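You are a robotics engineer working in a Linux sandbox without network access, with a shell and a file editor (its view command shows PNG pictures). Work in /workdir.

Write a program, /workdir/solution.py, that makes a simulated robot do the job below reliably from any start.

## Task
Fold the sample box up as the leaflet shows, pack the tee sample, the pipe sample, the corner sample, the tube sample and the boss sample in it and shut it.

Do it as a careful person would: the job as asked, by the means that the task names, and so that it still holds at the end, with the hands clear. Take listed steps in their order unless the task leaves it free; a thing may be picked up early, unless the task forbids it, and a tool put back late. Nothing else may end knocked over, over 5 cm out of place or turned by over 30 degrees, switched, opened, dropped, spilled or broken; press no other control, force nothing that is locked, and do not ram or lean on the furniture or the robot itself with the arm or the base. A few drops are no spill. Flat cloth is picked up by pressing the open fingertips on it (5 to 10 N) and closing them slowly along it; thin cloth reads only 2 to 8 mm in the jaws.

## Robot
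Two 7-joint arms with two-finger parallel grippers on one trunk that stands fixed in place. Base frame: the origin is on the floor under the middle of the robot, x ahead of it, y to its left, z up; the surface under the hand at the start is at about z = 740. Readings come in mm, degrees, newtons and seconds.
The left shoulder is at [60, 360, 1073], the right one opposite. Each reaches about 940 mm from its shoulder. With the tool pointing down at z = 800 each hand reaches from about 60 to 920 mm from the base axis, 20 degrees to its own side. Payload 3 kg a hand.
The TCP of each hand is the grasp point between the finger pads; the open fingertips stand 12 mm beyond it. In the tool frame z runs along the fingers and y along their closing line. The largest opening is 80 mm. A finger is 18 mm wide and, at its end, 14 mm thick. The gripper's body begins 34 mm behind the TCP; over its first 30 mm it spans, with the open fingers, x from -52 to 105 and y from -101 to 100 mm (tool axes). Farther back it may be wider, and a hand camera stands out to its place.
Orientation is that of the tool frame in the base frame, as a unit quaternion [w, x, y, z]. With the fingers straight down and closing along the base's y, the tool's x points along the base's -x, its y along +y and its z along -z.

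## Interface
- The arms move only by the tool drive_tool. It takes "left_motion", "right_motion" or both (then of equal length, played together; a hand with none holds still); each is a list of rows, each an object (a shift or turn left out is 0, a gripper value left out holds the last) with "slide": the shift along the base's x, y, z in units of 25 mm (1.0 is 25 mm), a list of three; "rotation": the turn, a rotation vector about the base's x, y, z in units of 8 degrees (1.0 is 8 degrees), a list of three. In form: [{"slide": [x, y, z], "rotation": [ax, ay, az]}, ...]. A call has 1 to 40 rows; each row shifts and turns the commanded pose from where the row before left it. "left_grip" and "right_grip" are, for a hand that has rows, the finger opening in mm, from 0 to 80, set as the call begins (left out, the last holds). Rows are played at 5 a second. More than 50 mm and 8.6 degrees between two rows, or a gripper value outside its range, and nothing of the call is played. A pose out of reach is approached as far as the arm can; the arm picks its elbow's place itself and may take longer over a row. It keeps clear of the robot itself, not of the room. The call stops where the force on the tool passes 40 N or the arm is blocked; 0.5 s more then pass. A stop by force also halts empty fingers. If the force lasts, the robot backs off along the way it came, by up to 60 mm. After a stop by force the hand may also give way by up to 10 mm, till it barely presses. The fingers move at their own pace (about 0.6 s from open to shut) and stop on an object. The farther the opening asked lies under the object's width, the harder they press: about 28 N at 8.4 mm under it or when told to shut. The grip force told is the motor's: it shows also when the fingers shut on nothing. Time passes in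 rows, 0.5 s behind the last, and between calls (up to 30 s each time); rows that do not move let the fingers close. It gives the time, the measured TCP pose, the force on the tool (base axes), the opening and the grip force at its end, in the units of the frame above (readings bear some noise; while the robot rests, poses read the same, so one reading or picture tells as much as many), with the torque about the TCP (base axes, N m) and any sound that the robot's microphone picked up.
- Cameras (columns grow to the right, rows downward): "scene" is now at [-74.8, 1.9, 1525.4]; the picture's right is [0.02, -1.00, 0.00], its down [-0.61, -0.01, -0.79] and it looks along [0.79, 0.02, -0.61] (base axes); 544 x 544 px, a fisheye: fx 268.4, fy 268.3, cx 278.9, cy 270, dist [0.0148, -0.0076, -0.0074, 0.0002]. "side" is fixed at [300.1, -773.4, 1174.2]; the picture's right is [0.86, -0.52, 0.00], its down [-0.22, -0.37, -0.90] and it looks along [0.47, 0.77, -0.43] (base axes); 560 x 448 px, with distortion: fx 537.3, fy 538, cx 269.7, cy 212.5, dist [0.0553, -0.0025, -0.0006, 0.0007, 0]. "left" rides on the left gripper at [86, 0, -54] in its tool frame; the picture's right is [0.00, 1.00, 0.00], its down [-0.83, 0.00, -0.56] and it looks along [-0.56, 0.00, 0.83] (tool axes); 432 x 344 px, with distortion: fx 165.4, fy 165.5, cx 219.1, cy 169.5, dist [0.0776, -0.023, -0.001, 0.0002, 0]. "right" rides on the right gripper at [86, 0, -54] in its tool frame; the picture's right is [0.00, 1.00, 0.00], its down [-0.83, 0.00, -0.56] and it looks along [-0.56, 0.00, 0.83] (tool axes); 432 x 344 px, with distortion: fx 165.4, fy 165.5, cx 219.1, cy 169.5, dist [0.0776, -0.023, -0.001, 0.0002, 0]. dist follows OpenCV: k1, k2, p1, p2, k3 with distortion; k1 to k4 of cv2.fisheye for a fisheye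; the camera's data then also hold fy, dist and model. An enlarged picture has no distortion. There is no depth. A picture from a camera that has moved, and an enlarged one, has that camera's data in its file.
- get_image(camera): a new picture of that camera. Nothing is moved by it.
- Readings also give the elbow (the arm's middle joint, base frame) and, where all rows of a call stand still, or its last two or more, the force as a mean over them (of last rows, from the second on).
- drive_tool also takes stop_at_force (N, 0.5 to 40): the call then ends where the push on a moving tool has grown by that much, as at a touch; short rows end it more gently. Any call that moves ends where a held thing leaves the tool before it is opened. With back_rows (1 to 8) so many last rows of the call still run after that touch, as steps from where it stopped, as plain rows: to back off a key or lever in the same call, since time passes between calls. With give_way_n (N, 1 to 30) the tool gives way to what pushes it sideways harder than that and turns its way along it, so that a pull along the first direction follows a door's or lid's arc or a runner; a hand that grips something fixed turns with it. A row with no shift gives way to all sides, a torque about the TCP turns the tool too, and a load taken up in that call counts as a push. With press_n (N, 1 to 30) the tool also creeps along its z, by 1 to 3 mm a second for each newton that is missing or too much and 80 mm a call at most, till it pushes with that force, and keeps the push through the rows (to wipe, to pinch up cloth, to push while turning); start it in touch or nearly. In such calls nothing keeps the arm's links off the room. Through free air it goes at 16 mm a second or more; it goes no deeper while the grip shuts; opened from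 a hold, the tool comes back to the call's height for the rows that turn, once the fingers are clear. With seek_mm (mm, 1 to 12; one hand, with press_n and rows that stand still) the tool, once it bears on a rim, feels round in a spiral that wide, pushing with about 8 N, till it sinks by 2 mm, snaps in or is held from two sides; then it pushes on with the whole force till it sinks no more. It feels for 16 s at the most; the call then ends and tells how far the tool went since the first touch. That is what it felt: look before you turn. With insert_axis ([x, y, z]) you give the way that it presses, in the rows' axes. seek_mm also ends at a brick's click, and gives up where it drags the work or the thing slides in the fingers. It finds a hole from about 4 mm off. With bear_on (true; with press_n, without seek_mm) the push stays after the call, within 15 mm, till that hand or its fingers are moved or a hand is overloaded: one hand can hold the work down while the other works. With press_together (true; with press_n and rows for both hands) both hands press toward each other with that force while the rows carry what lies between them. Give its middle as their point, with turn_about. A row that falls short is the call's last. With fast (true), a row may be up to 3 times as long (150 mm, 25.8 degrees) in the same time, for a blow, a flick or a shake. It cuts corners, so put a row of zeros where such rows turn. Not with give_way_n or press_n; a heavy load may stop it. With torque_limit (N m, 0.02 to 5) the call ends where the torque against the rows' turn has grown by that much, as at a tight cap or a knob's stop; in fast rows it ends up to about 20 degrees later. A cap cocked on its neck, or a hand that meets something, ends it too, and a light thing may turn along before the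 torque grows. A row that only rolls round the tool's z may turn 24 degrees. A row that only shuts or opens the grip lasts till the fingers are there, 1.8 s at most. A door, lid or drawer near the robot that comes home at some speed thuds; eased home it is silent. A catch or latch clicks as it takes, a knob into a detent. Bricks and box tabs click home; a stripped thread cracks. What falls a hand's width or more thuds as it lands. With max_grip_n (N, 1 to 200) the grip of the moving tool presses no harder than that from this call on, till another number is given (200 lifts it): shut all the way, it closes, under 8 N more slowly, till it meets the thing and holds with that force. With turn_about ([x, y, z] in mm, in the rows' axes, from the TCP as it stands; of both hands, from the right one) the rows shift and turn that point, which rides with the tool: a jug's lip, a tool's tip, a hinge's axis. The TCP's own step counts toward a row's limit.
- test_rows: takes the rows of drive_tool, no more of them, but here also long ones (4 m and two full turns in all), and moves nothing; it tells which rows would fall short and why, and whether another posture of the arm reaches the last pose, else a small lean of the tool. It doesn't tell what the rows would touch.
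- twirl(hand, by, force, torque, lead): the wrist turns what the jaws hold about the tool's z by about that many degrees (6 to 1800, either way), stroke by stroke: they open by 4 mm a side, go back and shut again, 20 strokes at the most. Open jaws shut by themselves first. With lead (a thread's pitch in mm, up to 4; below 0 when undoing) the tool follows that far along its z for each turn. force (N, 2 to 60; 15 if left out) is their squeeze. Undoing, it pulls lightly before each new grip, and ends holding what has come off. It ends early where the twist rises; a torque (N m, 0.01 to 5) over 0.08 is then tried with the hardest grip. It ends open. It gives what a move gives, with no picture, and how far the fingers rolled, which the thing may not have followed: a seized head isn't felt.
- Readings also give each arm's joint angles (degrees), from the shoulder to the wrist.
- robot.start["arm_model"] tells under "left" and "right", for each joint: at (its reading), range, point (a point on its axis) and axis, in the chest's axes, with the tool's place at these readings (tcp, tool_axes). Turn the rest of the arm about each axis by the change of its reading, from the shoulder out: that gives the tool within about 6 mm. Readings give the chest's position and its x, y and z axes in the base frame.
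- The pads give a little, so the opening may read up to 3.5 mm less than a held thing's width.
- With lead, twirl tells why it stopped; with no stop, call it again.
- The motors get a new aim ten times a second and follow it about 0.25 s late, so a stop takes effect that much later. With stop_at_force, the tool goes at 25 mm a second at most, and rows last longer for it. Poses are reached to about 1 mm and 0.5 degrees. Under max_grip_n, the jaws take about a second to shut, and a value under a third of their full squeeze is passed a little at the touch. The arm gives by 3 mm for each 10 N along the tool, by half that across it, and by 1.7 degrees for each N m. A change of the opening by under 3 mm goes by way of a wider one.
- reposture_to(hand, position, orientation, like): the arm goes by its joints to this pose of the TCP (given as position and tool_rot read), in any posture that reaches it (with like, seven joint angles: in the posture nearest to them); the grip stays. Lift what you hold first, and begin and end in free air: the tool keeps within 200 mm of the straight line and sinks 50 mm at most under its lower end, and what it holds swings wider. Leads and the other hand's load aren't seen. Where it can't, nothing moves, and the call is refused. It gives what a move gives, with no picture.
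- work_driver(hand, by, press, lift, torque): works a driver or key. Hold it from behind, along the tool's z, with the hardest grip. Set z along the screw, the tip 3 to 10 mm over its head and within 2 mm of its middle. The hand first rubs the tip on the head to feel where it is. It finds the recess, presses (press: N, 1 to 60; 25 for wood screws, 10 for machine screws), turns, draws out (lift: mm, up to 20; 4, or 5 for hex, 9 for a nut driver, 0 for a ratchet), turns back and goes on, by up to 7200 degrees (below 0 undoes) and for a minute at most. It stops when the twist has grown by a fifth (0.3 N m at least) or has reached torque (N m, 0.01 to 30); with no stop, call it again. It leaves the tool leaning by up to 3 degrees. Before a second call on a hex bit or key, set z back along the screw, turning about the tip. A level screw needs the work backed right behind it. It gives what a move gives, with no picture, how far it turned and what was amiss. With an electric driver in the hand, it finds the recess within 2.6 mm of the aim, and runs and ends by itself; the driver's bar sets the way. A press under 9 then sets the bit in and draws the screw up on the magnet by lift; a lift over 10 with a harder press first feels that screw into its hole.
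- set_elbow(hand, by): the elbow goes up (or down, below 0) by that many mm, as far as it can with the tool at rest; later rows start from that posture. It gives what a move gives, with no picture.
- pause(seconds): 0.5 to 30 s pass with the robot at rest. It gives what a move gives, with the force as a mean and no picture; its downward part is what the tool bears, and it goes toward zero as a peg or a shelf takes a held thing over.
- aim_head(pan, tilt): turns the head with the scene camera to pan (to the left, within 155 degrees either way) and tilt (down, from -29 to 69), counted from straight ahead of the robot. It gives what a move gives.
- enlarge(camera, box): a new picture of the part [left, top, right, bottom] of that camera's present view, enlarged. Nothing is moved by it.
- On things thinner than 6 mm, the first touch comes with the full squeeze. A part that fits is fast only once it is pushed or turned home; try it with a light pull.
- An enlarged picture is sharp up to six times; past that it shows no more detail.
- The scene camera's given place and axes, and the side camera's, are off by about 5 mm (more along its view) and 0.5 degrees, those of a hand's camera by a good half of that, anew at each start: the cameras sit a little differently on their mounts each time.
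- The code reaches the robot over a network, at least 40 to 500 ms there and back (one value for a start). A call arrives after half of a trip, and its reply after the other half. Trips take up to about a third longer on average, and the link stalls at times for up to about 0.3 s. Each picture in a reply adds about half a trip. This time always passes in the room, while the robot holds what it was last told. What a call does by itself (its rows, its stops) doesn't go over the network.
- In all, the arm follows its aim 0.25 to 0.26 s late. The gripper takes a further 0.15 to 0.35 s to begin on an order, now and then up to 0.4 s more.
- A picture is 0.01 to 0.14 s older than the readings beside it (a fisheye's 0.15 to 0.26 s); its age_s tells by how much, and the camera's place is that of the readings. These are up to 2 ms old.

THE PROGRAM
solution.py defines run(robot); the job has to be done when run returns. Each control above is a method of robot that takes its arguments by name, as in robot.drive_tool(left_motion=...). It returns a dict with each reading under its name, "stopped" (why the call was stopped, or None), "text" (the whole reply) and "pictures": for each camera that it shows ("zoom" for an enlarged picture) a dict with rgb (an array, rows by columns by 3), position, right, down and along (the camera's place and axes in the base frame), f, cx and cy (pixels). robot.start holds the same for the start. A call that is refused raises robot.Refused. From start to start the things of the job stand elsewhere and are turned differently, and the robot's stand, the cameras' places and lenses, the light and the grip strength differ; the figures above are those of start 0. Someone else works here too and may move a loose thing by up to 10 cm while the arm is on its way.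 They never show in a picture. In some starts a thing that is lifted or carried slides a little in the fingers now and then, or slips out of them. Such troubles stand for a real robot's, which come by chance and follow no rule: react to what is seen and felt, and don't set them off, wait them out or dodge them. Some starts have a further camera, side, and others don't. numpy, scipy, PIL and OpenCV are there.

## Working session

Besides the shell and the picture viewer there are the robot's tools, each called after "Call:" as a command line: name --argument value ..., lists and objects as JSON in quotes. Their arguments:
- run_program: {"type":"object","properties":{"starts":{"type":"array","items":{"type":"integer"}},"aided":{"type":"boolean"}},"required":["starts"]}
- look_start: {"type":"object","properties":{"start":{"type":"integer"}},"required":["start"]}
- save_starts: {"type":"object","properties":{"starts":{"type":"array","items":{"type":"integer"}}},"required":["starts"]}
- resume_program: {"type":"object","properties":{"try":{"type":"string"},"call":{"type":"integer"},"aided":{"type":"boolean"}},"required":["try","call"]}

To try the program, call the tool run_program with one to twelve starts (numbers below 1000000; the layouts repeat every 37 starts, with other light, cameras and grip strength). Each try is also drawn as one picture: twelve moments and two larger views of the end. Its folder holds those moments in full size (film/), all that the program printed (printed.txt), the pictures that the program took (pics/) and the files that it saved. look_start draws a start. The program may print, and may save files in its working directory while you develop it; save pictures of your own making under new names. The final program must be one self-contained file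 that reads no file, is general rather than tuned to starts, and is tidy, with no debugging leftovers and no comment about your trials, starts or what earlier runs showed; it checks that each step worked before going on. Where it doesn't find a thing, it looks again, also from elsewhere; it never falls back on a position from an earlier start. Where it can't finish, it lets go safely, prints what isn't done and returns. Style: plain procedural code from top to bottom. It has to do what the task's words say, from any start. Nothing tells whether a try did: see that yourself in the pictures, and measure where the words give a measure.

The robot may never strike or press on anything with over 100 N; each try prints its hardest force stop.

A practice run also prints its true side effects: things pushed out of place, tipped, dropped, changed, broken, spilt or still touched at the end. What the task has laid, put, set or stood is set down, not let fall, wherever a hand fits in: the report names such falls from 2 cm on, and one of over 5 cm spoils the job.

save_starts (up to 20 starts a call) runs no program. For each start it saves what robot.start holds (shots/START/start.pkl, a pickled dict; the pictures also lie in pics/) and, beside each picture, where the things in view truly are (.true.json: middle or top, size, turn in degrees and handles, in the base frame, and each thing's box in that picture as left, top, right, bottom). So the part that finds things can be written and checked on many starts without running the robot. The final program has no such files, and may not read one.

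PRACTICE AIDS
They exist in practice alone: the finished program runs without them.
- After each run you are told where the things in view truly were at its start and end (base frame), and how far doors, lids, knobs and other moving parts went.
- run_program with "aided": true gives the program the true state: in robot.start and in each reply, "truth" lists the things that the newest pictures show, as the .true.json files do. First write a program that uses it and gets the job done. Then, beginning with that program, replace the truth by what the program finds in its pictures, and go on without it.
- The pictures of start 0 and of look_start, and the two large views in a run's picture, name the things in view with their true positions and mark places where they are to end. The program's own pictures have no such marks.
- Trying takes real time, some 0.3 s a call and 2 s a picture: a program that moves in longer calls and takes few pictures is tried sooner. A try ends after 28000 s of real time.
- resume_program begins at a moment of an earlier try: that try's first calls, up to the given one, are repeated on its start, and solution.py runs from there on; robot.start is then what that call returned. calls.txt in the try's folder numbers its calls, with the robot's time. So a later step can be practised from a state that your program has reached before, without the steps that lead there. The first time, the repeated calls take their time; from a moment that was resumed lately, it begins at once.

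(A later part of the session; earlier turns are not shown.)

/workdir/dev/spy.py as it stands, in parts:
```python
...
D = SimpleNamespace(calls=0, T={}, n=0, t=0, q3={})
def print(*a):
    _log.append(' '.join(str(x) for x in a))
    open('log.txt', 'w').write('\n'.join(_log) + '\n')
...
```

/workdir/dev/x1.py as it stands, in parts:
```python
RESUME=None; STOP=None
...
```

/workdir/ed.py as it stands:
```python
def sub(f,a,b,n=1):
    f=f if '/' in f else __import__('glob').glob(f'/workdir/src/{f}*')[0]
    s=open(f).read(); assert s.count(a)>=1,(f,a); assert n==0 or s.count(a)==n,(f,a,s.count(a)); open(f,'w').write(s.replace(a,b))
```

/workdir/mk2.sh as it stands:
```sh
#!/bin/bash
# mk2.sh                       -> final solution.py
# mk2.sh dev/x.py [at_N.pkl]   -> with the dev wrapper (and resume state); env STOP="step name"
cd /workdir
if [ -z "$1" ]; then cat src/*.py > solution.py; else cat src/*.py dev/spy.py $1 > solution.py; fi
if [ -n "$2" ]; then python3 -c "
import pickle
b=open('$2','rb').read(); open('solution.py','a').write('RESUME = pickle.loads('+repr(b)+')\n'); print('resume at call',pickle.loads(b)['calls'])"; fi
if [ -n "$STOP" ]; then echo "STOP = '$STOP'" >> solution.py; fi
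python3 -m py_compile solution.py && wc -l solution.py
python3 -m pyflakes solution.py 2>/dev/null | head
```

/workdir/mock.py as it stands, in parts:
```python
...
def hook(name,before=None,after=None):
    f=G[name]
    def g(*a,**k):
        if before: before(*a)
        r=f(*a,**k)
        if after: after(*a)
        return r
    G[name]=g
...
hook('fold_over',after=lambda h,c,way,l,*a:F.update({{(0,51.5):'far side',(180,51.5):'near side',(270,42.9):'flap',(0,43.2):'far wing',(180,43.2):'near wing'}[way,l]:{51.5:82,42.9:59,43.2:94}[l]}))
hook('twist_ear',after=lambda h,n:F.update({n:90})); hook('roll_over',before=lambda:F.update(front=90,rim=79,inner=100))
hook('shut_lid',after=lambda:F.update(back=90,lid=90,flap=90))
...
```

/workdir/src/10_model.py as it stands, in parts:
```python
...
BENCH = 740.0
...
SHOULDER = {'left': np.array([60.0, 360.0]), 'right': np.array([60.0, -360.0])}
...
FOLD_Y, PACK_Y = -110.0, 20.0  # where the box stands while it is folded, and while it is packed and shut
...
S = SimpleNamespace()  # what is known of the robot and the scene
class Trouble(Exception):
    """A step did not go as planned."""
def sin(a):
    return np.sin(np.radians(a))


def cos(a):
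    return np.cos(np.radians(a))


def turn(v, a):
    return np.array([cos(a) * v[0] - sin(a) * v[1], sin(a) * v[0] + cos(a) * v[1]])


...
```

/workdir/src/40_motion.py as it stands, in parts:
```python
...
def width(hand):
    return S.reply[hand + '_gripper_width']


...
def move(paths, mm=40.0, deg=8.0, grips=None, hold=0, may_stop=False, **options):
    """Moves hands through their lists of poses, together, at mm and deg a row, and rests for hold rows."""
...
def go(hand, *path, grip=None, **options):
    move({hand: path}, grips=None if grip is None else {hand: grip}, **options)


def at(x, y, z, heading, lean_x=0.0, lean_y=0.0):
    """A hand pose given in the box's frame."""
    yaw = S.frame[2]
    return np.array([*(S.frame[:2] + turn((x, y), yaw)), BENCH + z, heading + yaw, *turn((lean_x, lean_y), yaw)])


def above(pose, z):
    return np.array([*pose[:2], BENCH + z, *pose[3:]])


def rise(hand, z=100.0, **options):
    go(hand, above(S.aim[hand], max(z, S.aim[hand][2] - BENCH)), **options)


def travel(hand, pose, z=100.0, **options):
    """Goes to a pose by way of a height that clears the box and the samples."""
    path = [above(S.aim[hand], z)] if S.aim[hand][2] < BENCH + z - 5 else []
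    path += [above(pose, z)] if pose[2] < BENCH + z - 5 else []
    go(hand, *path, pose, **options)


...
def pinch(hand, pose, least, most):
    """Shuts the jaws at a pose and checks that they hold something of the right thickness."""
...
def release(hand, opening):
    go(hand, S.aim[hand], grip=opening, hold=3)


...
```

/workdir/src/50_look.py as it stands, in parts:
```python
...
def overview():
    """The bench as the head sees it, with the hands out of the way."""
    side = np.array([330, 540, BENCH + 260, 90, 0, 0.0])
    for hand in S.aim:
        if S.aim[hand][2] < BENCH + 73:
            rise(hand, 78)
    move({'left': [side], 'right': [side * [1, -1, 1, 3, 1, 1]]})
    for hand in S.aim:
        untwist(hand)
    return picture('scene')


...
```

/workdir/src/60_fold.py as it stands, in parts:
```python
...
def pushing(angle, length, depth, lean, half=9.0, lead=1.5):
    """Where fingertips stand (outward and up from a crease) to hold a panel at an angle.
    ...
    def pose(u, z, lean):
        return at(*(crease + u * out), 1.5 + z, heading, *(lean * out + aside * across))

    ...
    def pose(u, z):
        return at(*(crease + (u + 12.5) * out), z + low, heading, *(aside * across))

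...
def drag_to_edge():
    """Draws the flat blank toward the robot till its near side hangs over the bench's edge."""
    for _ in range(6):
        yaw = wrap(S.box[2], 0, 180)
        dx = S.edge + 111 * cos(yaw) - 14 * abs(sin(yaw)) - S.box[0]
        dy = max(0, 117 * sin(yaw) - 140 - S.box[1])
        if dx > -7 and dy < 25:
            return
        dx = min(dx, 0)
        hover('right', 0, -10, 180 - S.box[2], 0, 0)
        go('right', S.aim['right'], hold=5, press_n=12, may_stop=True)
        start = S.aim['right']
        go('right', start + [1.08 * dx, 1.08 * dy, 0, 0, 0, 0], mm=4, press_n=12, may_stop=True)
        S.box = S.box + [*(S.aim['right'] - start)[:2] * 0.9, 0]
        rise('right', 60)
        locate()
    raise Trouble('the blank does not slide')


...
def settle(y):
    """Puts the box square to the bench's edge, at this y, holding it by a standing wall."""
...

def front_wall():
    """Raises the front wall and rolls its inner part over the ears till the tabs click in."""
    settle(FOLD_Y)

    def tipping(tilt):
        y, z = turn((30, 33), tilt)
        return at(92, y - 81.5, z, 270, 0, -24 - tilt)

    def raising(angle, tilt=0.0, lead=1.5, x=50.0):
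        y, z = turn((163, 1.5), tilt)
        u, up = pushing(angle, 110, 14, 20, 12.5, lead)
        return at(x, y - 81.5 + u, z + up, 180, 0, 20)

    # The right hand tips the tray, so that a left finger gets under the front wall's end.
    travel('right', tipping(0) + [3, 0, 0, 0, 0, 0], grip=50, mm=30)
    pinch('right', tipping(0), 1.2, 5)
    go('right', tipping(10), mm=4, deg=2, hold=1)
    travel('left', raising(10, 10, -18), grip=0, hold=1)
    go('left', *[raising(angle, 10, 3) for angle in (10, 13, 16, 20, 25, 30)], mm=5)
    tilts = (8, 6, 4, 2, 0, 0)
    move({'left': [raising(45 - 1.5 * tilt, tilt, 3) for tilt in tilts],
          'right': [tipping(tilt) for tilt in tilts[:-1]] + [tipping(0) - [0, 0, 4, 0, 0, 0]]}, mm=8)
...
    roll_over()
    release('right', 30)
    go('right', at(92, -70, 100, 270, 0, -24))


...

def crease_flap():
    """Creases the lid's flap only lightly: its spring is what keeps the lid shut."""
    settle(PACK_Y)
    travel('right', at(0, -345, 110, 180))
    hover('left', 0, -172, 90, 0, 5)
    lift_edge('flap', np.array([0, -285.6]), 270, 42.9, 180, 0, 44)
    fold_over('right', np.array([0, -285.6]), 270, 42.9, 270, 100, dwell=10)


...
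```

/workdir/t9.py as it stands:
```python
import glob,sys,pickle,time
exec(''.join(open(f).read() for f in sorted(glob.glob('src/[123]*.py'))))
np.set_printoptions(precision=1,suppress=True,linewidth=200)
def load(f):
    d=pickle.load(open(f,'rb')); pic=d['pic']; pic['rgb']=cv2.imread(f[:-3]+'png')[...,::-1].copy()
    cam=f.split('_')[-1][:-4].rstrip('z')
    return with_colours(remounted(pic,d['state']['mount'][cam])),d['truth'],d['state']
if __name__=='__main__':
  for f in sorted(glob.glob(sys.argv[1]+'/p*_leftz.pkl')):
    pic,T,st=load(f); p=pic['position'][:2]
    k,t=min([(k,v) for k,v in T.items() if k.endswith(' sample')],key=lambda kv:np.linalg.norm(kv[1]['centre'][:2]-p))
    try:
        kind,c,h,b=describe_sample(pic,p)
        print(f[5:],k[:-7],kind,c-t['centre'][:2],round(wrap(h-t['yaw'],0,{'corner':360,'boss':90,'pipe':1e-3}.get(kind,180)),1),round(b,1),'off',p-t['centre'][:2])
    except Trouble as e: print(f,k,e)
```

```bash
cd /workdir && python3 - <<'E'
from ed import sub
sub('60',"""        dy = max(0, 117 * sin(yaw) - 140 - S.box[1])
        if dx > -7 and dy < 25:
            return
        dx = min(dx, 0)
""","""        if dx > -7:
            return
        dy = np.clip(-200 - S.box[1], 0, -dx)
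""")
sub('40','''def travel(hand, pose, z=100.0, **options):
    """Goes to a pose by way of a height that clears the box and the samples."""
    path = [above(S.aim[hand], z)] if S.aim[hand][2] < BENCH + z - 5 else []
    path += [above(pose, z)] if pose[2] < BENCH + z - 5 else []
    go(hand, *path, pose, **options)
''','''def way_to(hand, pose, z):
    """A path to a pose at a height that clears the box and the samples, bowed round the arm's own shoulder."""
    start, end = (above(place, max(z, place[2] - BENCH)) for place in (S.aim[hand], pose))
    middle = (start + end) / 2
    first, half, last = (np.linalg.norm(place[:2] - SHOULDER[hand]) for place in (start, middle, end))
    wanted = min(480, (first + last) / 2)
    middle[:2] += (middle[:2] - SHOULDER[hand]) * (wanted / half - 1)
    needed = (start[2] > S.aim[hand][2] + 5, half < wanted - 25, end[2] > pose[2] + 5, True)
    return [place for place, need in zip((start, middle, end, pose), needed) if need]


def travel(hand, pose, z=100.0, **options):
    go(hand, *way_to(hand, pose, z), **options)
''')
sub('50','''    side = np.array([330, 540, BENCH + 260, 90, 0, 0.0])
    for hand in S.aim:
        if S.aim[hand][2] < BENCH + 73:
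            rise(hand, 78)
    move({'left': [side], 'right': [side * [1, -1, 1, 3, 1, 1]]})
''','''    side = np.array([390, 550, BENCH + 260, 90, 0, 0.0])
    move({'left': way_to('left', side, 78), 'right': way_to('right', side * [1, -1, 1, 3, 1, 1], 78)})
''')
s=open('src/60_fold.py').read()
i=s.index('def front_wall'); j=s.index('def crease_flap')
s=s[:i]+'''def tipping(tilt, down=0.0):
    """Where the right hand holds the far side with the tray tipped back about its back crease."""
    y, z = turn((30, 33), tilt)
    return at(92, y - 81.5, z - down, 270, 0, -24 - tilt)


def raise_front():
    """The right hand tips the tray, so that a left finger gets under the front wall's end and raises it."""
    def raising(angle, tilt=0.0, lead=1.5, x=50.0):
        y, z = turn((163, 1.5), tilt)
        u, up = pushing(angle, 110, 14, 20, 12.5, lead)
        return at(x, y - 81.5 + u, z + up, 180, 0, 20)

    go('right', tipping(10), mm=4, deg=2, hold=1)
    travel('left', raising(10, 10, -18), grip=0, hold=1)
    go('left', *[raising(angle, 10, 3) for angle in (10, 13, 16, 20, 25, 30)], mm=5)
    tilts = (8, 6, 4, 2, 0, 0)
    move({'left': [raising(45 - 1.5 * tilt, tilt, 3) for tilt in tilts],
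          'right': [tipping(tilt) for tilt in tilts[:-1]] + [tipping(0, 4)]}, mm=8)
    go('left', *[raising(a, x=np.interp(a, [50, 80], [50, 0])) for a in range(50, 91, 5)], mm=10, hold=15)
    S.folds['front'] = 50
    go('left', *[raising(angle, 0, 0, 0) for angle in range(80, 44, -10)], raising(45, 0, -15, 0), mm=15, hold=1)


def folding_down(angle, half):
    """Where the open left hand has the inner wall folded down by an angle; half is half its opening."""
    r = np.interp(angle, [0, 60], [36, 40])
    return at(-8, 75 - r * cos(angle) - 1.5 * sin(angle) + half, 53.5 - r * sin(angle), 180)


def roll_over(half=26.0):
    """One finger of the open left hand takes the inner wall over; the other comes to stand outside the front."""
    def standing(angle, lead=1.5):
        u, z = pushing(angle, 107, 12, 8, 12.5 + half, lead)
        return at(-8, 81.5 + u, 1.5 + z, 180, 0, 8)

    def levelling(angle):
        lean, rim = np.interp(angle, [130, 180], [8, 0]), (angle + 90) / 2
        u, z = pushing(angle, 49.2, 12, lean, 6.25)
        return at(-8, 81.5 + 6.7 * cos(rim) + u + (half + 6.25) * cos(lean),
                  52.6 + 6.7 * sin(rim) + z - (half + 6.25) * sin(lean), 180, 0, lean)

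    go('left', standing(45, -15) + [0, 10, 0, 0, 0, 0], mm=15)
    go('left', standing(45, -15), grip=2 * half, hold=3)
    go('left', *[standing(angle) for angle in range(45, 91, 5)], mm=12)
    go('left', *[levelling(angle) for angle in range(95, 176, 5)], mm=10)
    S.folds.update(rim=38, inner=70)
    go('left', *[folding_down(angle, half) for angle in range(5, 61, 5)], mm=5, hold=1)


def roll_again(half=20.0):
    """Takes a rolled wall that has sprung open between the fingers again."""
    y, z = turn((-half, 0), -40) + [83, 34]
    travel('left', at(-8, y + 46, z, 180, 0, 40), grip=2 * half, mm=20)
    go('left', at(-8, y, z, 180, 0, 40), *[folding_down(angle, half) for angle in (45, 52, 60)], mm=5, deg=4, hold=1)


def seat_tabs():
    """Squeezes the rolled wall flat and presses it down with the palm till the tabs click into their slots."""
    S.clicks = 0
    for _ in range(3):
        go('left', at(-8, 78, 21, 180), at(-8, 78, 23, 180), grip=0, mm=1.5, hold=4, may_stop=True, max_grip_n=200)
        for z in (3, -4):
            if width('left') < 12 and S.clicks < 2:
                go('left', at(-8, 78, z, 180), mm=2, hold=3, may_stop=True, max_grip_n=10)
        squeezed = width('left')
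        go('left', at(-8, 78, 18, 180), grip=squeezed + 14, mm=4, hold=3, max_grip_n=200)
        if squeezed < 12 and S.clicks:
            S.folds.update(front=90, rim=79, inner=100)
            return
    raise Trouble('the tabs did not click in')


def front_wall():
    """Raises the front wall and rolls its inner part over the ears, with the right hand holding the tray."""
    settle(FOLD_Y)
    travel('right', tipping(0) + [3, 0, 0, 0, 0, 0], grip=50, mm=30)
    pinch('right', tipping(0), 1.2, 5)
    if 'inner' in S.folds:
        go('right', tipping(0, 4), mm=2)
        roll_again()
    else:
        raise_front()
        roll_over()
    seat_tabs()
    rise('left')
    release('right', 30)
    go('right', at(92, -70, 100, 270, 0, -24))


'''+s[j:]
open('src/60_fold.py','w').write(s)
sub('/workdir/mock.py',"hook('roll_over',before=","hook('seat_tabs',before=")
E
cat > dev/d2.py <<'E'
STOP = None; RESUME = None
_seat = seat_tabs
def seat_tabs():
    if S.edge > 450 and not hasattr(D, 'failed'):
        D.failed = True
        go('left', at(-8, 78, 21, 180), grip=14, mm=1.5, hold=4)
        go('left', at(-8, 78, 21, 180), grip=28, hold=3)
        raise Trouble('dev failure')
    _seat()
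E
./mk2.sh dev/d2.py && python3 mock.py 2
```

```text
1264 solution.py
Traceback (most recent call last):
  File "/workdir/mock.py", line 79, in <module>
    t=time.time(); G['run'](Robot()); print('mock time',round(time.time()-t))
                   ~~~~~~~~^^^^^^^^^
  File "<string>", line 1149, in run
  File "<string>", line 1095, in until
  File "<string>", line 1252, in g
  File "<string>", line 836, in front_wall
  File "<string>", line 427, in travel
  File "<string>", line 398, in go
  File "<string>", line 1245, in move
AttributeError: 'types.SimpleNamespace' object has no attribute 'last'
```

```bash
cd /workdir && tail -n +2 dev/d2.py > /tmp/x && cat dev/d1.py /tmp/x > dev/d2.py && ./mk2.sh dev/d2.py && python3 mock.py 2 && grep -c "dev failure" /tmp/mock/log.txt
```

```text
1294 solution.py
mock time 51
Not done: shutting the lid, and the steps after it.
t=400

1
```

```bash
cd /workdir && sed -n '/shutting the lid call/,$p' /tmp/mock/log.txt | cut -c1-200; python3 -c "
from PIL import Image; import glob,os
f=sorted(glob.glob('/tmp/mock/p*scenez.png'),key=os.path.getmtime)[-1]; print(f); Image.open(f).save('pics/s.png')"
```

```text
## shutting the lid call 491 t=332
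   [491] shut False ns=81 fs=82 nbe=90 fbe=90 nfe=90 ffe=90 f=90 r=79 i=100 f=57 fw=94 nw=93 || 
   [563] shut False ns=81 fs=82 nbe=90 fbe=90 nfe=90 ffe=90 f=90 r=79 i=100 f=57 fw=94 nw=93 b=88 l=87 || 
   [605] shut False ns=81 fs=82 nbe=90 fbe=90 nfe=90 ffe=90 f=90 r=79 i=100 f=57 fw=94 nw=93 b=88 l=87 || 
   [647] shut False ns=81 fs=82 nbe=90 fbe=90 nfe=90 ffe=90 f=90 r=79 i=100 f=57 fw=94 nw=93 b=88 l=87 || 
   [689] shut False ns=81 fs=82 nbe=90 fbe=90 nfe=90 ffe=90 f=90 r=79 i=100 f=57 fw=94 nw=93 b=88 l=87 || 
Not done: shutting the lid, and the steps after it.
t=400
/tmp/mock/p0689_scenez.png
```

View /workdir/pics/s.png

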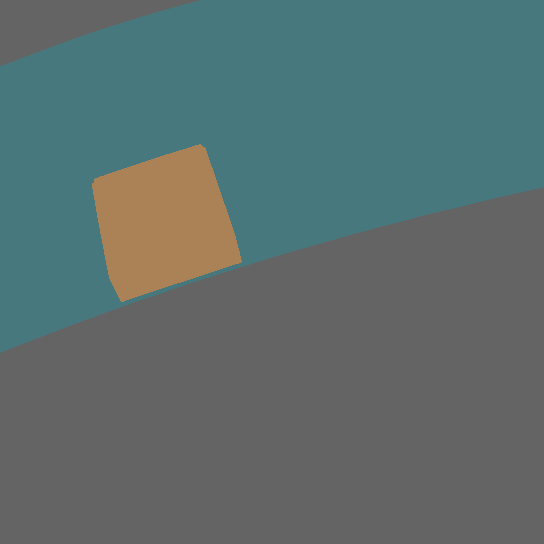

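```bash
cd /workdir && python3 - <<'E'
from ed import sub
sub('90',"folds['back'] > 82 and folds['back'] + folds['lid'] > 176","folds['back'] > 80 and folds['back'] + folds['lid'] > 173")
E
./mk2.sh dev/d2.py
```

```text
1294 solution.py
```

Call:
run_program --starts '[17,26,1,10,13,28]' --aided true

```text
start 17: the program ran to its end; ended at 1206 s after 589 calls; force stops 0; side effects: none; picture: runs/052_start17/film.png
truly, at the start (base frame, mm): sample box middle [707.0, -117.0, 741.0], turned 172.0 degrees; tee sample middle [773.0, 227.0, 755.0], turned 0.0 degrees; sample box inside top [707.0, -118.0, 743.0], turned 172.0 degrees; pipe sample middle [550.0, 197.0, 755.0], turned 164.0 degrees; corner sample middle [566.0, 82.0, 755.0], turned 87.0 degrees; tube sample middle [635.0, 238.0, 755.0], turned 126.0 degrees; boss sample middle [895.0, 109.0, 754.0], turned -42.0 degrees; sample box lid middle [677.0, -324.0, 741.0], turned to 0.0 degrees (shut 90.0, open 0.0); sample box right lid wing middle [571.0, -312.0, 741.0], turned to 0.0 degrees (shut 90.0, open 0.0); sample box back wall middle [692.0, -223.0, 741.0], turned to -0.0 degrees (shut 90.0, open 0.0); sample box right back ear middle [576.0, -206.0, 741.0], turned to 0.0 degrees (shut 90.0, open 0.0); sample box lid flap middle [663.0, -420.0, 741.0], turned to 0.0 degrees (shut 90.0, open 0.0); sample box left lid wing middle [782.0, -342.0, 741.0], turned to 0.0 degrees (shut 90.0, open 0.0); sample box right side middle [591.0, -100.0, 741.0], turned to 0.0 degrees (shut 90.0, open 0.0); sample box left back ear middle [808.0, -239.0, 741.0], turned to 0.0 degrees (shut 90.0, open 0.0); sample box left side middle [823.0, -133.0, 741.0], turned to 0.0 degrees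 (shut 90.0, open 0.0)
truly, at the end (base frame, mm): sample box middle [605.0, 17.0, 741.0], turned -178.0 degrees
truly, parts that move: sample box lid turns from 90 (shut) to 0 (open) degrees: 0 at the start, -0.9 to 92.3 on the way, 92.3 at the end; sample box right lid wing turns from 90 (shut) to 0 (open) degrees: 0 at the start, 0 to 156.1 on the way, 89.5 at the end; sample box back wall turns from 90 (shut) to 0 (open) degrees: -0 at the start, -1.7 to 90.5 on the way, 87.5 at the end; sample box right back ear turns from 90 (shut) to 0 (open) degrees: 0 at the start, -13.2 to 154.9 on the way, 89.7 at the end; sample box lid flap turns from 90 (shut) to 0 (open) degrees: 0 at the start, 0 to 102.1 on the way, 87.4 at the end; sample box left lid wing turns from 90 (shut) to 0 (open) degrees: 0 at the start, 0 to 166.2 on the way, 90.4 at the end; sample box right side turns from 90 (shut) to 0 (open) degrees: 0 at the start, 0 to 141 on the way, 89.2 at the end; sample box left back ear turns from 90 (shut) to 0 (open) degrees: 0 at the start, -23 to 154.5 on the way, 89.5 at the end

start 26: the program ran to its end; ended at 320 s after 159 calls; force stops 0; side effects: none; picture: runs/052_start26/film.png
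truly, at the start (base frame, mm): sample box middle [644.0, -242.0, 741.0], turned -159.0 degrees; tee sample middle [399.0, 79.0, 755.0], turned 74.0 degrees; sample box inside top [645.0, -244.0, 743.0], turned -159.0 degrees; pipe sample middle [522.0, 0.0, 755.0], turned 111.0 degrees; corner sample middle [558.0, 133.0, 755.0], turned -50.0 degrees; tube sample middle [406.0, -49.0, 755.0], turned -28.0 degrees; boss sample middle [653.0, -4.0, 754.0], turned 111.0 degrees; sample box right side middle [535.0, -284.0, 741.0], turned to 0.0 degrees (shut 90.0, open 0.0); sample box right back ear middle [573.0, -384.0, 741.0], turned to 0.0 degrees (shut 90.0, open 0.0); sample box back wall middle [682.0, -342.0, 741.0], turned to -0.0 degrees (shut 90.0, open 0.0); sample box right front ear middle [496.0, -184.0, 741.0], turned to -0.0 degrees (shut 90.0, open 0.0); sample box front wall middle [606.0, -142.0, 741.0], turned to -0.0 degrees (shut 90.0, open 0.0); sample box wall top middle [595.0, -115.0, 741.0], turned to -0.0 degrees (shut 90.0, open 0.0); sample box right lid wing middle [620.0, -479.0, 741.0], turned to 0.0 degrees (shut 90.0, open 0.0); sample box inner wall middle [585.0, -89.0, 741.0], turned to -0.0 degrees (shut 90.0, open 0.0); sample box left side middle [754.0, -200.0, 741.0], turned to 0.0 degrees (shut 90.0, open 0.0)
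truly, at the end (base frame, mm): sample box middle [448.0, -197.0, 741.0], turned -151.0 degrees; tee sample middle [670.0, 208.0, 755.0], turned 90.0 degrees; sample box inside top [448.0, -198.0, 743.0], turned -151.0 degrees; pipe sample middle [771.0, 151.0, 755.0], turned 170.0 degrees; corner sample middle [552.0, 272.0, 755.0], turned -90.0 degrees; tube sample middle [670.0, 127.0, 755.0], turned 90.0 degrees; boss sample middle [709.0, 56.0, 754.0], turned -180.0 degrees; sample box right front ear middle [312.0, -148.0, 767.0], turned to -0.9 degrees (shut 90.0, open 0.0); sample box left side middle [550.0, -141.0, 742.0], turned to 0.2 degrees (shut 90.0, open 0.0); sample box front wall middle [396.0, -103.0, 742.0], turned to 0.0 degrees (shut 90.0, open 0.0); sample box right side middle [364.0, -242.0, 767.0], turned to 80.8 degrees (shut 90.0, open 0.0); sample box back wall middle [499.0, -291.0, 741.0], turned to 0.0 degrees (shut 90.0, open 0.0); sample box wall top middle [382.0, -77.0, 742.0], turned to 0.0 degrees (shut 90.0, open 0.0); sample box left back ear middle [601.0, -234.0, 742.0], turned to 0.2 degrees (shut 90.0, open 0.0); sample box inner wall middle [369.0, -52.0, 742.0], turned to -0.0 degrees (shut 90.0, open 0.0); sample box right back ear middle [414.0, -336.0, 767.0], turned to -0.9 degrees (shut 90.0, open 0.0)
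truly, parts that move: sample box right side turns from 90 (shut) to 0 (open) degrees: 0 at the start, 0 to 139.5 on the way, 80.8 at the end; sample box right back ear turns from 90 (shut) to 0 (open) degrees: 0 at the start, -10.2 to 0.2 on the way, -0.9 at the end; sample box back wall turns from 90 (shut) to 0 (open) degrees: -0 at the start, -0 to 0.1 on the way, 0 at the end; sample box right front ear turns from 90 (shut) to 0 (open) degrees: -0 at the start, -10.2 to -0 on the way, -0.9 at the end; sample box front wall turns from 90 (shut) to 0 (open) degrees: -0 at the start, -0 to -0 on the way, 0 at the end; sample box wall top turns from 90 (shut) to 0 (open) degrees: -0 at the start, -0 to -0 on the way, 0 at the end; sample box right lid wing turns from 90 (shut) to 0 (open) degrees: 0 at the start, 0 to 0.1 on the way, 0.1 at the end; sample box inner wall turns from 90 (shut) to 0 (open) degrees: -0 at the start, -0 to -0 on the way, -0 at the end

start 1: the program ran to its end; ended at 303 s after 146 calls; force stops 1, the hardest at 40 N; side effects: none; picture: runs/052_start1/film.png
truly, at the start (base frame, mm): sample box middle [530.0, -255.0, 741.0], turned -150.0 degrees; tee sample middle [543.0, 31.0, 755.0], turned 95.0 degrees; sample box inside top [530.0, -257.0, 743.0], turned -150.0 degrees; pipe sample middle [542.0, 239.0, 755.0], turned -90.0 degrees; corner sample middle [421.0, 83.0, 755.0], turned 9.0 degrees; tube sample middle [744.0, -72.0, 755.0], turned -19.0 degrees; boss sample middle [622.0, 95.0, 754.0], turned 119.0 degrees; sample box back wall middle [583.0, -348.0, 741.0], turned to -0.0 degrees (shut 90.0, open 0.0); sample box right back ear middle [481.0, -406.0, 741.0], turned to 0.0 degrees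 (shut 90.0, open 0.0); sample box lid middle [633.0, -437.0, 741.0], turned to 0.0 degrees (shut 90.0, open 0.0); sample box right side middle [428.0, -313.0, 741.0], turned to 0.0 degrees (shut 90.0, open 0.0); sample box right lid wing middle [542.0, -492.0, 741.0], turned to 0.0 degrees (shut 90.0, open 0.0); sample box left back ear middle [684.0, -290.0, 741.0], turned to 0.0 degrees (shut 90.0, open 0.0); sample box left lid wing middle [728.0, -387.0, 741.0], turned to 0.0 degrees (shut 90.0, open 0.0); sample box left side middle [631.0, -197.0, 741.0], turned to 0.0 degrees (shut 90.0, open 0.0); sample box lid flap middle [682.0, -521.0, 741.0], turned to 0.0 degrees (shut 90.0, open 0.0)
truly, at the end (base frame, mm): sample box middle [447.0, -199.0, 741.0], turned -150.0 degrees; tee sample middle [670.0, 91.0, 755.0], turned 90.0 degrees; sample box inside top [447.0, -201.0, 743.0], turned -150.0 degrees; pipe sample middle [754.0, 107.0, 755.0], turned -128.0 degrees; corner sample middle [670.0, 170.0, 755.0], turned 90.0 degrees; tube sample middle [723.0, 32.0, 755.0], turned -13.0 degrees; boss sample middle [668.0, -52.0, 754.0], turned 180.0 degrees; sample box right side middle [364.0, -248.0, 767.0], turned to 80.0 degrees (shut 90.0, open 0.0); sample box right front ear middle [309.0, -155.0, 767.0], turned to -0.7 degrees (shut 90.0, open 0.0); sample box left side middle [548.0, -140.0, 742.0], turned to 0.1 degrees (shut 90.0, open 0.0); sample box back wall middle [501.0, -292.0, 741.0], turned to 0.0 degrees (shut 90.0, open 0.0); sample box front wall middle [392.0, -107.0, 742.0], turned to 0.1 degrees (shut 90.0, open 0.0); sample box wall top middle [378.0, -82.0, 742.0], turned to 0.0 degrees (shut 90.0, open 0.0); sample box left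 back ear middle [601.0, -232.0, 742.0], turned to 0.1 degrees (shut 90.0, open 0.0); sample box inner wall middle [364.0, -57.0, 742.0], turned to -0.0 degrees (shut 90.0, open 0.0); sample box right back ear middle [417.0, -340.0, 767.0], turned to -0.7 degrees (shut 90.0, open 0.0)
truly, parts that move: sample box back wall turns from 90 (shut) to 0 (open) degrees: -0 at the start, -0 to 0.1 on the way, 0 at the end; sample box right back ear turns from 90 (shut) to 0 (open) degrees: 0 at the start, -7.5 to 0.1 on the way, -0.7 at the end; sample box lid turns from 90 (shut) to 0 (open) degrees: 0 at the start, 0 to 0 on the way, -0 at the end; sample box right side turns from 90 (shut) to 0 (open) degrees: 0 at the start, 0 to 138.2 on the way, 80 at the end; sample box right lid wing turns from 90 (shut) to 0 (open) degrees: 0 at the start, 0 to 0.1 on the way, 0.1 at the end; sample box left back ear turns from 90 (shut) to 0 (open) degrees: 0 at the start, 0 to 0.1 on the way, 0.1 at the end; sample box left lid wing turns from 90 (shut) to 0 (open) degrees: 0 at the start, 0 to 0 on the way, 0 at the end; sample box left side turns from 90 (shut) to 0 (open) degrees: 0 at the start, 0 to 0.1 on the way, 0.1 at the end

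start 10: the program ran to its end; ended at 1136 s after 494 calls; force stops 1, the hardest at 40 N; side effects: none; picture: runs/052_start10/film.png
truly, at the start (base frame, mm): sample box middle [580.0, -180.0, 741.0], turned -178.0 degrees; tee sample middle [473.0, 99.0, 755.0], turned 21.0 degrees; sample box inside top [580.0, -182.0, 743.0], turned -178.0 degrees; pipe sample middle [426.0, 270.0, 755.0], turned 73.0 degrees; corner sample middle [703.0, 52.0, 755.0], turned 73.0 degrees; tube sample middle [616.0, 116.0, 755.0], turned -82.0 degrees; boss sample middle [539.0, 154.0, 754.0], turned 12.0 degrees; sample box right side middle [463.0, -185.0, 741.0], turned to 0.0 degrees (shut 90.0, open 0.0); sample box right back ear middle [468.0, -292.0, 741.0], turned to 0.0 degrees (shut 90.0, open 0.0); sample box right front ear middle [458.0, -78.0, 741.0], turned to -0.0 degrees (shut 90.0, open 0.0); sample box back wall middle [584.0, -288.0, 741.0], turned to -0.0 degrees (shut 90.0, open 0.0); sample box front wall middle [575.0, -73.0, 741.0], turned to -0.0 degrees (shut 90.0, open 0.0); sample box wall top middle [574.0, -44.0, 741.0], turned to -0.0 degrees (shut 90.0, open 0.0); sample box inner wall middle [573.0, -16.0, 741.0], turned to -0.0 degrees (shut 90.0, open 0.0); sample box left side middle [697.0, -175.0, 741.0], turned to 0.0 degrees (shut 90.0, open 0.0); sample box right lid wing middle [482.0, -397.0, 741.0], turned to 0.0 degrees (shut 90.0, open 0.0)
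truly, at the end (base frame, mm): sample box middle [453.0, 21.0, 741.0], turned -179.0 degrees
truly, parts that move: sample box right side turns from 90 (shut) to 0 (open) degrees: 0 at the start, 0 to 142.1 on the way, 89.2 at the end; sample box right back ear turns from 90 (shut) to 0 (open) degrees: 0 at the start, -16.4 to 155.1 on the way, 89.4 at the end; sample box right front ear turns from 90 (shut) to 0 (open) degrees: -0 at the start, -16.4 to 154.3 on the way, 89.6 at the end; sample box back wall turns from 90 (shut) to 0 (open) degrees: -0 at the start, -3.5 to 90.5 on the way, 87.9 at the end; sample box front wall turns from 90 (shut) to 0 (open) degrees: -0 at the start, -0.9 to 91 on the way, 89.5 at the end; sample box wall top turns from 90 (shut) to 0 (open) degrees: -0 at the start, -0.2 to 96.4 on the way, 82.3 at the end; sample box inner wall turns from 90 (shut) to 0 (open) degrees: -0 at the start, -0 to 109.8 on the way, 96.8 at the end; sample box left side turns from 90 (shut) to 0 (open) degrees: 0 at the start, 0 to 143.9 on the way, 89.8 at the end

start 13: the program ran to its end; ended at 96 s after 55 calls; force stops 0; side effects: none; picture: runs/052_start13/film.png
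truly, at the start (base frame, mm): sample box middle [682.0, -104.0, 741.0], turned 173.0 degrees; tee sample middle [880.0, 72.0, 755.0], turned -157.0 degrees; sample box inside top [682.0, -105.0, 743.0], turned 173.0 degrees; pipe sample middle [562.0, 97.0, 755.0], turned -139.0 degrees; corner sample middle [676.0, 116.0, 755.0], turned -156.0 degrees; tube sample middle [753.0, 271.0, 755.0], turned 127.0 degrees; boss sample middle [873.0, 242.0, 754.0], turned 118.0 degrees; sample box right side middle [566.0, -89.0, 741.0], turned to 0.0 degrees (shut 90.0, open 0.0); sample box back wall middle [669.0, -210.0, 741.0], turned to -0.0 degrees (shut 90.0, open 0.0); sample box right back ear middle [553.0, -195.0, 741.0], turned to 0.0 degrees (shut 90.0, open 0.0); sample box front wall middle [696.0, 3.0, 741.0], turned to -0.0 degrees (shut 90.0, open 0.0); sample box right front ear middle [580.0, 17.0, 741.0], turned to -0.0 degrees (shut 90.0, open 0.0); sample box left side middle [799.0, -118.0, 741.0], turned to 0.0 degrees (shut 90.0, open 0.0); sample box wall top middle [699.0, 31.0, 741.0], turned to -0.0 degrees (shut 90.0, open 0.0); sample box left back ear middle [785.0, -224.0, 741.0], turned to 0.0 degrees (shut 90.0, open 0.0); sample box lid middle [657.0, -311.0, 741.0], turned to 0.0 degrees (shut 90.0, open 0.0)
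truly, at the end (base frame, mm): sample box middle [682.0, -104.0, 741.0], turned 173.0 degrees; tee sample middle [880.0, 72.0, 755.0], turned -157.0 degrees; sample box inside top [682.0, -105.0, 743.0], turned 173.0 degrees; pipe sample middle [562.0, 97.0, 755.0], turned -139.0 degrees; corner sample middle [676.0, 116.0, 755.0], turned -156.0 degrees; tube sample middle [753.0, 271.0, 755.0], turned 127.0 degrees; boss sample middle [873.0, 242.0, 754.0], turned 118.0 degrees; sample box back wall middle [669.0, -210.0, 741.0], turned to -0.0 degrees (shut 90.0, open 0.0); sample box right side middle [566.0, -89.0, 741.0], turned to 0.0 degrees (shut 90.0, open 0.0); sample box right back ear middle [553.0, -195.0, 741.0], turned to 0.0 degrees (shut 90.0, open 0.0); sample box front wall middle [696.0, 3.0, 741.0], turned to -0.0 degrees (shut 90.0, open 0.0); sample box left side middle [799.0, -118.0, 741.0], turned to 0.0 degrees (shut 90.0, open 0.0); sample box right front ear middle [580.0, 17.0, 741.0], turned to -0.0 degrees (shut 90.0, open 0.0); sample box left back ear middle [785.0, -224.0, 741.0], turned to 0.0 degrees (shut 90.0, open 0.0); sample box wall top middle [699.0, 31.0, 741.0], turned to -0.0 degrees (shut 90.0, open 0.0); sample box lid middle [657.0, -311.0, 741.0], turned to 0.0 degrees (shut 90.0, open 0.0)
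truly, parts that move: sample box right side turns from 90 (shut) to 0 (open) degrees: 0 at the start, 0 to 0 on the way, 0 at the end; sample box back wall turns from 90 (shut) to 0 (open) degrees: -0 at the start, -0 to -0 on the way, -0 at the end; sample box right back ear turns from 90 (shut) to 0 (open) degrees: 0 at the start, 0 to 0 on the way, 0 at the end; sample box front wall turns from 90 (shut) to 0 (open) degrees: -0 at the start, -0 to -0 on the way, -0 at the end; sample box right front ear turns from 90 (shut) to 0 (open) degrees: -0 at the start, -0 to -0 on the way, -0 at the end; sample box left side turns from 90 (shut) to 0 (open) degrees: 0 at the start, 0 to 0 on the way, 0 at the end; sample box wall top turns from 90 (shut) to 0 (open) degrees: -0 at the start, -0 to -0 on the way, -0 at the end; sample box left back ear turns from 90 (shut) to 0 (open) degrees: 0 at the start, 0 to 0 on the way, 0 at the end

start 28: the program ran to its end; ended at 1211 s after 541 calls; force stops 5, the hardest at 40 N; side effects: none; picture: runs/052_start28/film.png
truly, at the start (base frame, mm): sample box middle [553.0, -264.0, 741.0], turned 169.0 degrees; tee sample middle [478.0, -8.0, 755.0], turned -99.0 degrees; sample box inside top [553.0, -266.0, 743.0], turned 169.0 degrees; pipe sample middle [628.0, 150.0, 755.0], turned -122.0 degrees; corner sample middle [523.0, 150.0, 755.0], turned 105.0 degrees; tube sample middle [692.0, 196.0, 755.0], turned -103.0 degrees; boss sample middle [561.0, 34.0, 754.0], turned -50.0 degrees; sample box back wall middle [533.0, -370.0, 741.0], turned to -0.0 degrees (shut 90.0, open 0.0); sample box left back ear middle [648.0, -392.0, 741.0], turned to 0.0 degrees (shut 90.0, open 0.0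); sample box left side middle [668.0, -287.0, 741.0], turned to 0.0 degrees (shut 90.0, open 0.0); sample box lid middle [513.0, -470.0, 741.0], turned to 0.0 degrees (shut 90.0, open 0.0); sample box left lid wing middle [617.0, -493.0, 741.0], turned to 0.0 degrees (shut 90.0, open 0.0); sample box front wall middle [574.0, -159.0, 741.0], turned to -0.0 degrees (shut 90.0, open 0.0); sample box right back ear middle [418.0, -347.0, 741.0], turned to 0.0 degrees (shut 90.0, open 0.0); sample box right side middle [438.0, -242.0, 741.0], turned to 0.0 degrees (shut 90.0, open 0.0); sample box left front ear middle [689.0, -181.0, 741.0], turned to -0.0 degrees (shut 90.0, open 0.0)
truly, at the end (base frame, mm): sample box middle [452.0, 24.0, 741.0], turned -179.0 degrees
truly, parts that move: sample box back wall turns from 90 (shut) to 0 (open) degrees: -0 at the start, -0.1 to 90.5 on the way, 87.5 at the end; sample box left back ear turns from 90 (shut) to 0 (open) degrees: 0 at the start, -17.2 to 155.2 on the way, 89.5 at the end; sample box left side turns from 90 (shut) to 0 (open) degrees: 0 at the start, 0 to 142.4 on the way, 90.3 at the end; sample box lid turns from 90 (shut) to 0 (open) degrees: 0 at the start, -0.8 to 92.3 on the way, 92.3 at the end; sample box left lid wing turns from 90 (shut) to 0 (open) degrees: 0 at the start, 0 to 165.3 on the way, 89.9 at the end; sample box front wall turns from 90 (shut) to 0 (open) degrees: -0 at the start, -1.1 to 90.9 on the way, 89.5 at the end; sample box right back ear turns from 90 (shut) to 0 (open) degrees: 0 at the start, -20.7 to 155.3 on the way, 89.6 at the end; sample box right side turns from 90 (shut) to 0 (open) degrees: 0 at the start, 0 to 143.7 on the way, 89.2 at the end
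```

```bash
cd /workdir; ./brief.sh 052 | sed 's/ns=88 fs=9. nbe=90 fbe=90 nfe=90 ffe=90 f=90 r=79 i=100//g; s/(the readings are from after the stop); the commanded pose is now the measured one//g; s/ [a-z]*=0\/-\?[0-9]\b;\?//g' | cut -c1-1100
```

```text
=== 052_start1
 | blank@1: | room@13: ut ut <[83] drive_tool left [-62. -35. 118. 138.  23.  36. -81.]> <[86] drive_tool left [-103.  -22.  146.  145.   37.   20. -162.]> ut | first side up@99: <[106] stopped in row 3 (right hand): the force on the tool passed its limit at 40 N > <[132] left hand (row 4: the arm would meet the other arm; short by 29.0 mm and 7.0 degrees)> <folding the first side up: the left hand fell short> <[135] left hand (row 1: the arm would meet the other arm; short by 6.0 mm and 2.0 degrees)> <folding the first side up: the left hand fell short> <[138] left hand (row 1: the arm would meet the other arm; short by 31.0 mm and 8.0 degrees)> <folding the first side up: the left hand fell short> <[141] left hand (row 1: the arm would meet the other arm; short by 29.0 mm and 8.0 degrees)> <folding the first side up: the left hand fell short> <Not done: folding the first side up, and the steps after it.> <t=302>
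=== 052_start10
 | blank@1: | room@13: ut ut | first side up@82: <[98] stopped in row 3 (right hand): the force on the tool passed its limit at 40 N > <[107] drive_tool left [-32. -48. 105. 140.  70.  36.  28.]> ut ns=82/82 | second side up@119: ns=82/82 s0.64 ns=82/82 fs=83/83; | back ears in@152: s0.61 nbe=90/91 fbe=90/91; | front ears in@181: nfe=90/90 ffe=90/91; | front wall@209: <[242] heard: click, click> | samples@256: A0 A1705 A3228 A5171 ut A6535 A8105 | flap@377: f=56/57; | far wing@401: fw=97/97; | near wing@426: nw=6/0; nw=94/95; | lid@444: <[444] shut False  f=56 fw=97 nw=94 || fw=90 iw=96 lbe=91 lfe=90 ls=90 rbe=90 rfe=90 rs=89 wt=83> <[493] shut True  f=56 fw=97 nw=94 b=88 l=90 ||> <The box is folded, packed and shut.> <t=1134>
=== 052_start13
 | blank@1: <finding the blank: the blank is not seen well> ut <finding the blank: the blank is not seen well> ut <finding the blank: the blank is not seen well> ut <finding the blank: the blank is not seen well> <Not done: finding the blank, and the steps after it.> <t=96>
=== 052_start17
 | blank@1: | room@13: ut | first side up@106: ut ns=81/82 | second side up@136: ns=82/82 s0.68 ns=81/82 fs=83/84; | back ears in@170: nbe=90/91 fbe=90/90; | front ears in@199: nfe=90/91 ffe=90/90; | front wall@227: <locking the front wall: dev failure> ut i=70/45; s0.64 i=70/45; <[324] heard: click, click> | samples@338: A0 ut A1506 A3197 A4505 A6524 A8120 | flap@468: f=55/55; | far wing@494: fw=97/98; | near wing@520: nw=91/91; | lid@539: <[539] shut False  f=54 fw=97 nw=91 || fw=90 iw=100 lbe=90 ls=90 rbe=90 rfe=90 rs=89 wt=79> <[588] shut True  f=54 fw=97 nw=91 b=87 l=91 ||> <The box is folded, packed and shut.> <t=1204>
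=== 052_start26
 | blank@1: | room@13: ut ut <making room: the left jaws read 0.2 mm> <[78] drive_tool left [-63. -29. 121. 141.  12.  34. -73.]> <[82] drive_tool left [ -99.  -29.  147.  142.   51.   20. -103.]> ut | first side up@110: <[136] drive_tool left [-37. -51. 110. 125.  53.  42.  70.]> <[137] drive_tool left [-69. -66. 137.  95.  36.  34.  87.]> <[145] left hand (row 4: the arm would meet the other arm; short by 27.0 mm and 7.0 degrees)> <folding the first side up: the left hand fell short> <[148] left hand (row 1: the arm would meet the other arm; short by 11.0 mm and 3.0 degrees)> <folding the first side up: the left hand fell short> <[151] left hand (row 1: the arm would meet the other arm; short by 27.0 mm and 7.0 degrees)> <folding the first side up: the left hand fell short> <[154] left hand (row 1: the arm would meet the other arm; short by 29.0 mm and 7.0 degrees)> <folding the first side up: the left hand fell short> <Not done: folding the first side up, and the steps after it.> <t=319>
=== 052_start28
 | blank@1: | room@13: ut ut | first side up@85: <[101] drive_tool left [-42. -34. 110. 142.  64.  26.  10.]> <[102] drive_tool left [-61. -61. 136. 115.  79.  20.  13.]> <[107] stopped in row 13 (right hand): the force on the tool passed its limit at 40 N > <folding the first side up: stopped in row 13 (right hand): the force on the tool passed its limit at 40 N (the readings are from after the stop); the commanded pose is no> ut ns=69/70 ns=83/84 | second side up@139: ns=83/84 <[158] stopped in row 4 (right hand): the force on the tool passed its limit at 40 N > s0.64 ns=83/84 fs=82/82; | back ears in@174: s0.62 nbe=90/91 fbe=90/91; | front ears in@202: nfe=90/91 ffe=90/91; | front wall@230: <[267] heard: click, click> | samples@281: A0 A1366 A3264 ut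 A4800 A6725 ut A8218 | flap@406: <[419] stopped in row 5 (right hand): the force on the tool passed its limit at 40 N > <creasing the flap: stopped in row 5 (right hand): the force on the tool passed its limit at 40 N (the readings are from after the stop); the commanded pose is now the mea> <[432] stopped in row 4 (right hand): the f
```

```bash
cd /workdir && ./brief.sh 052 28 | sed 's/.*flap@/flap@/; s/ns=88 fs=9. nbe=90 fbe=90 nfe=90 ffe=90 f=90 r=79 i=100//g; s/(the readings are from after the stop); the commanded pose is now the measured one//g' | cut -c1-900; cat t12.py | head -30; cat > t15.py <<'E'
import glob,pickle,sys,cv2,numpy as np
src=''.join(open(f).read() for f in sorted(glob.glob('src/*.py')))
G={}; exec(src,G)
def load(f,cam):
    d=pickle.load(open(f[:-3]+'pkl','rb')); pic=dict(d['pic'],rgb=cv2.imread(f)[...,::-1])
    return G['with_colours'](G['remounted'](pic,d['state']['mount'][cam])),d
def show(pic,pose,folds):
    a=np.ascontiguousarray(pic['rgb']); m=G['silhouette'](pic,pose,folds).astype(np.uint8)
    cv2.drawContours(a,cv2.findContours(m,cv2.RETR_LIST,cv2.CHAIN_APPROX_NONE)[0],-1,(255,0,255),1)
    return np.vstack([a,(np.dstack([pic['card'],pic['other'],pic['bench']])*200).astype(np.uint8)])
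if __name__=='__main__':
    fs=sorted(glob.glob(sys.argv[1]+'/p*right.png'))[:4]; pics=[load(f,'right')[0] for f in fs]
    sc,d=load(sorted(glob.glob(sys.argv[1]+'/p*scene.png'))[0],'scene')
    pose=G['search_box'](sc,{},np.array([600.,0]),np.arange(0,360,4)); print(pose); pose=G['fit']([sc],pose,{})[0]; print(pose)
    r=G['fit'](pics,pose,{},calibrate=True); print(r)
    cv2.imwrite('pics/s.png',np.hstack([show(G['remounted'](p,r[2]),r[0],{}) for p in pics])[...,::-1])
E
python3 t15.py runs/052_start13
```

```text
=== 052_start28
flap@406: f=0/0; <[419] stopped in row 5 (right hand): the force on the tool passed its limit at 40 N > <creasing the flap: stopped in row 5 (right hand): the force on the tool passed its limit at 40 N (the readings are from after the stop); the commanded pose is now the mea> f=0/1; <[432] stopped in row 4 (right hand): the force on the tool passed its limit at 40 N > <[433] stopped in row 4 (right hand): the force on the tool passed its limit at 40 N > f=53/53; | far wing@448: fw=0/0; fw=97/97; | near wing@473: nw=5/0; nw=91/93; | lid@491: <[491] shut False  f=52 fw=98 nw=91 || fw=90 iw=97 lbe=90 ls=90 rbe=90 rfe=90 rs=89 wt=82> <[540] shut True  f=52 fw=98 nw=91 b=86 l=90 ||> <The box is folded, packed and shut.> <t=1209>
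from t9 import *
def overlay(pic,pose,folds):
    im=cv2.resize(pic['rgb'],None,fx=2,fy=2,interpolation=cv2.INTER_CUBIC)
    for r in shape(pose,folds):
        for f in r: cv2.polylines(im,[np.round((project(pic,f)*2+.5)*8).astype(np.int32)],True,(255,255,0),1,cv2.LINE_AA,3)
    return im
if __name__=='__main__':
    pic,T,st=load('runs/045_start3/p0151_right.pkl')
    a=overlay(pic,st['box'],st['folds'])
    pic,T,st=load('runs/045_start17/p0110_scenez.pkl')
    b=pic['rgb'].copy(); b2=b.copy(); b2[steel(pic)>.5]=(255,0,255)
    b=np.hstack([b[150:400,:400],b2[150:400,:400]]); 
    W=np.zeros((688,864+800,3),np.uint8); W[:,:864]=a; W[:250,864:]=b; W[300:644,864:864+432]=load('runs/045_start3/p0151_right.pkl')[0]['card'][...,None]*255
    cv2.imwrite('pics/s.png',W[...,::-1])
[ 684. -100.   -8.]
[681.59833306 -97.36145883  -6.55512846]
(array([ 685.64790901, -106.97240138,   -7.03875525]), {}, array([ 0.04085946,  0.15681663, -0.05957776, -0.16664381, -0.02232477,
       -0.01793269]), np.float64(0.2683658170914543))
```

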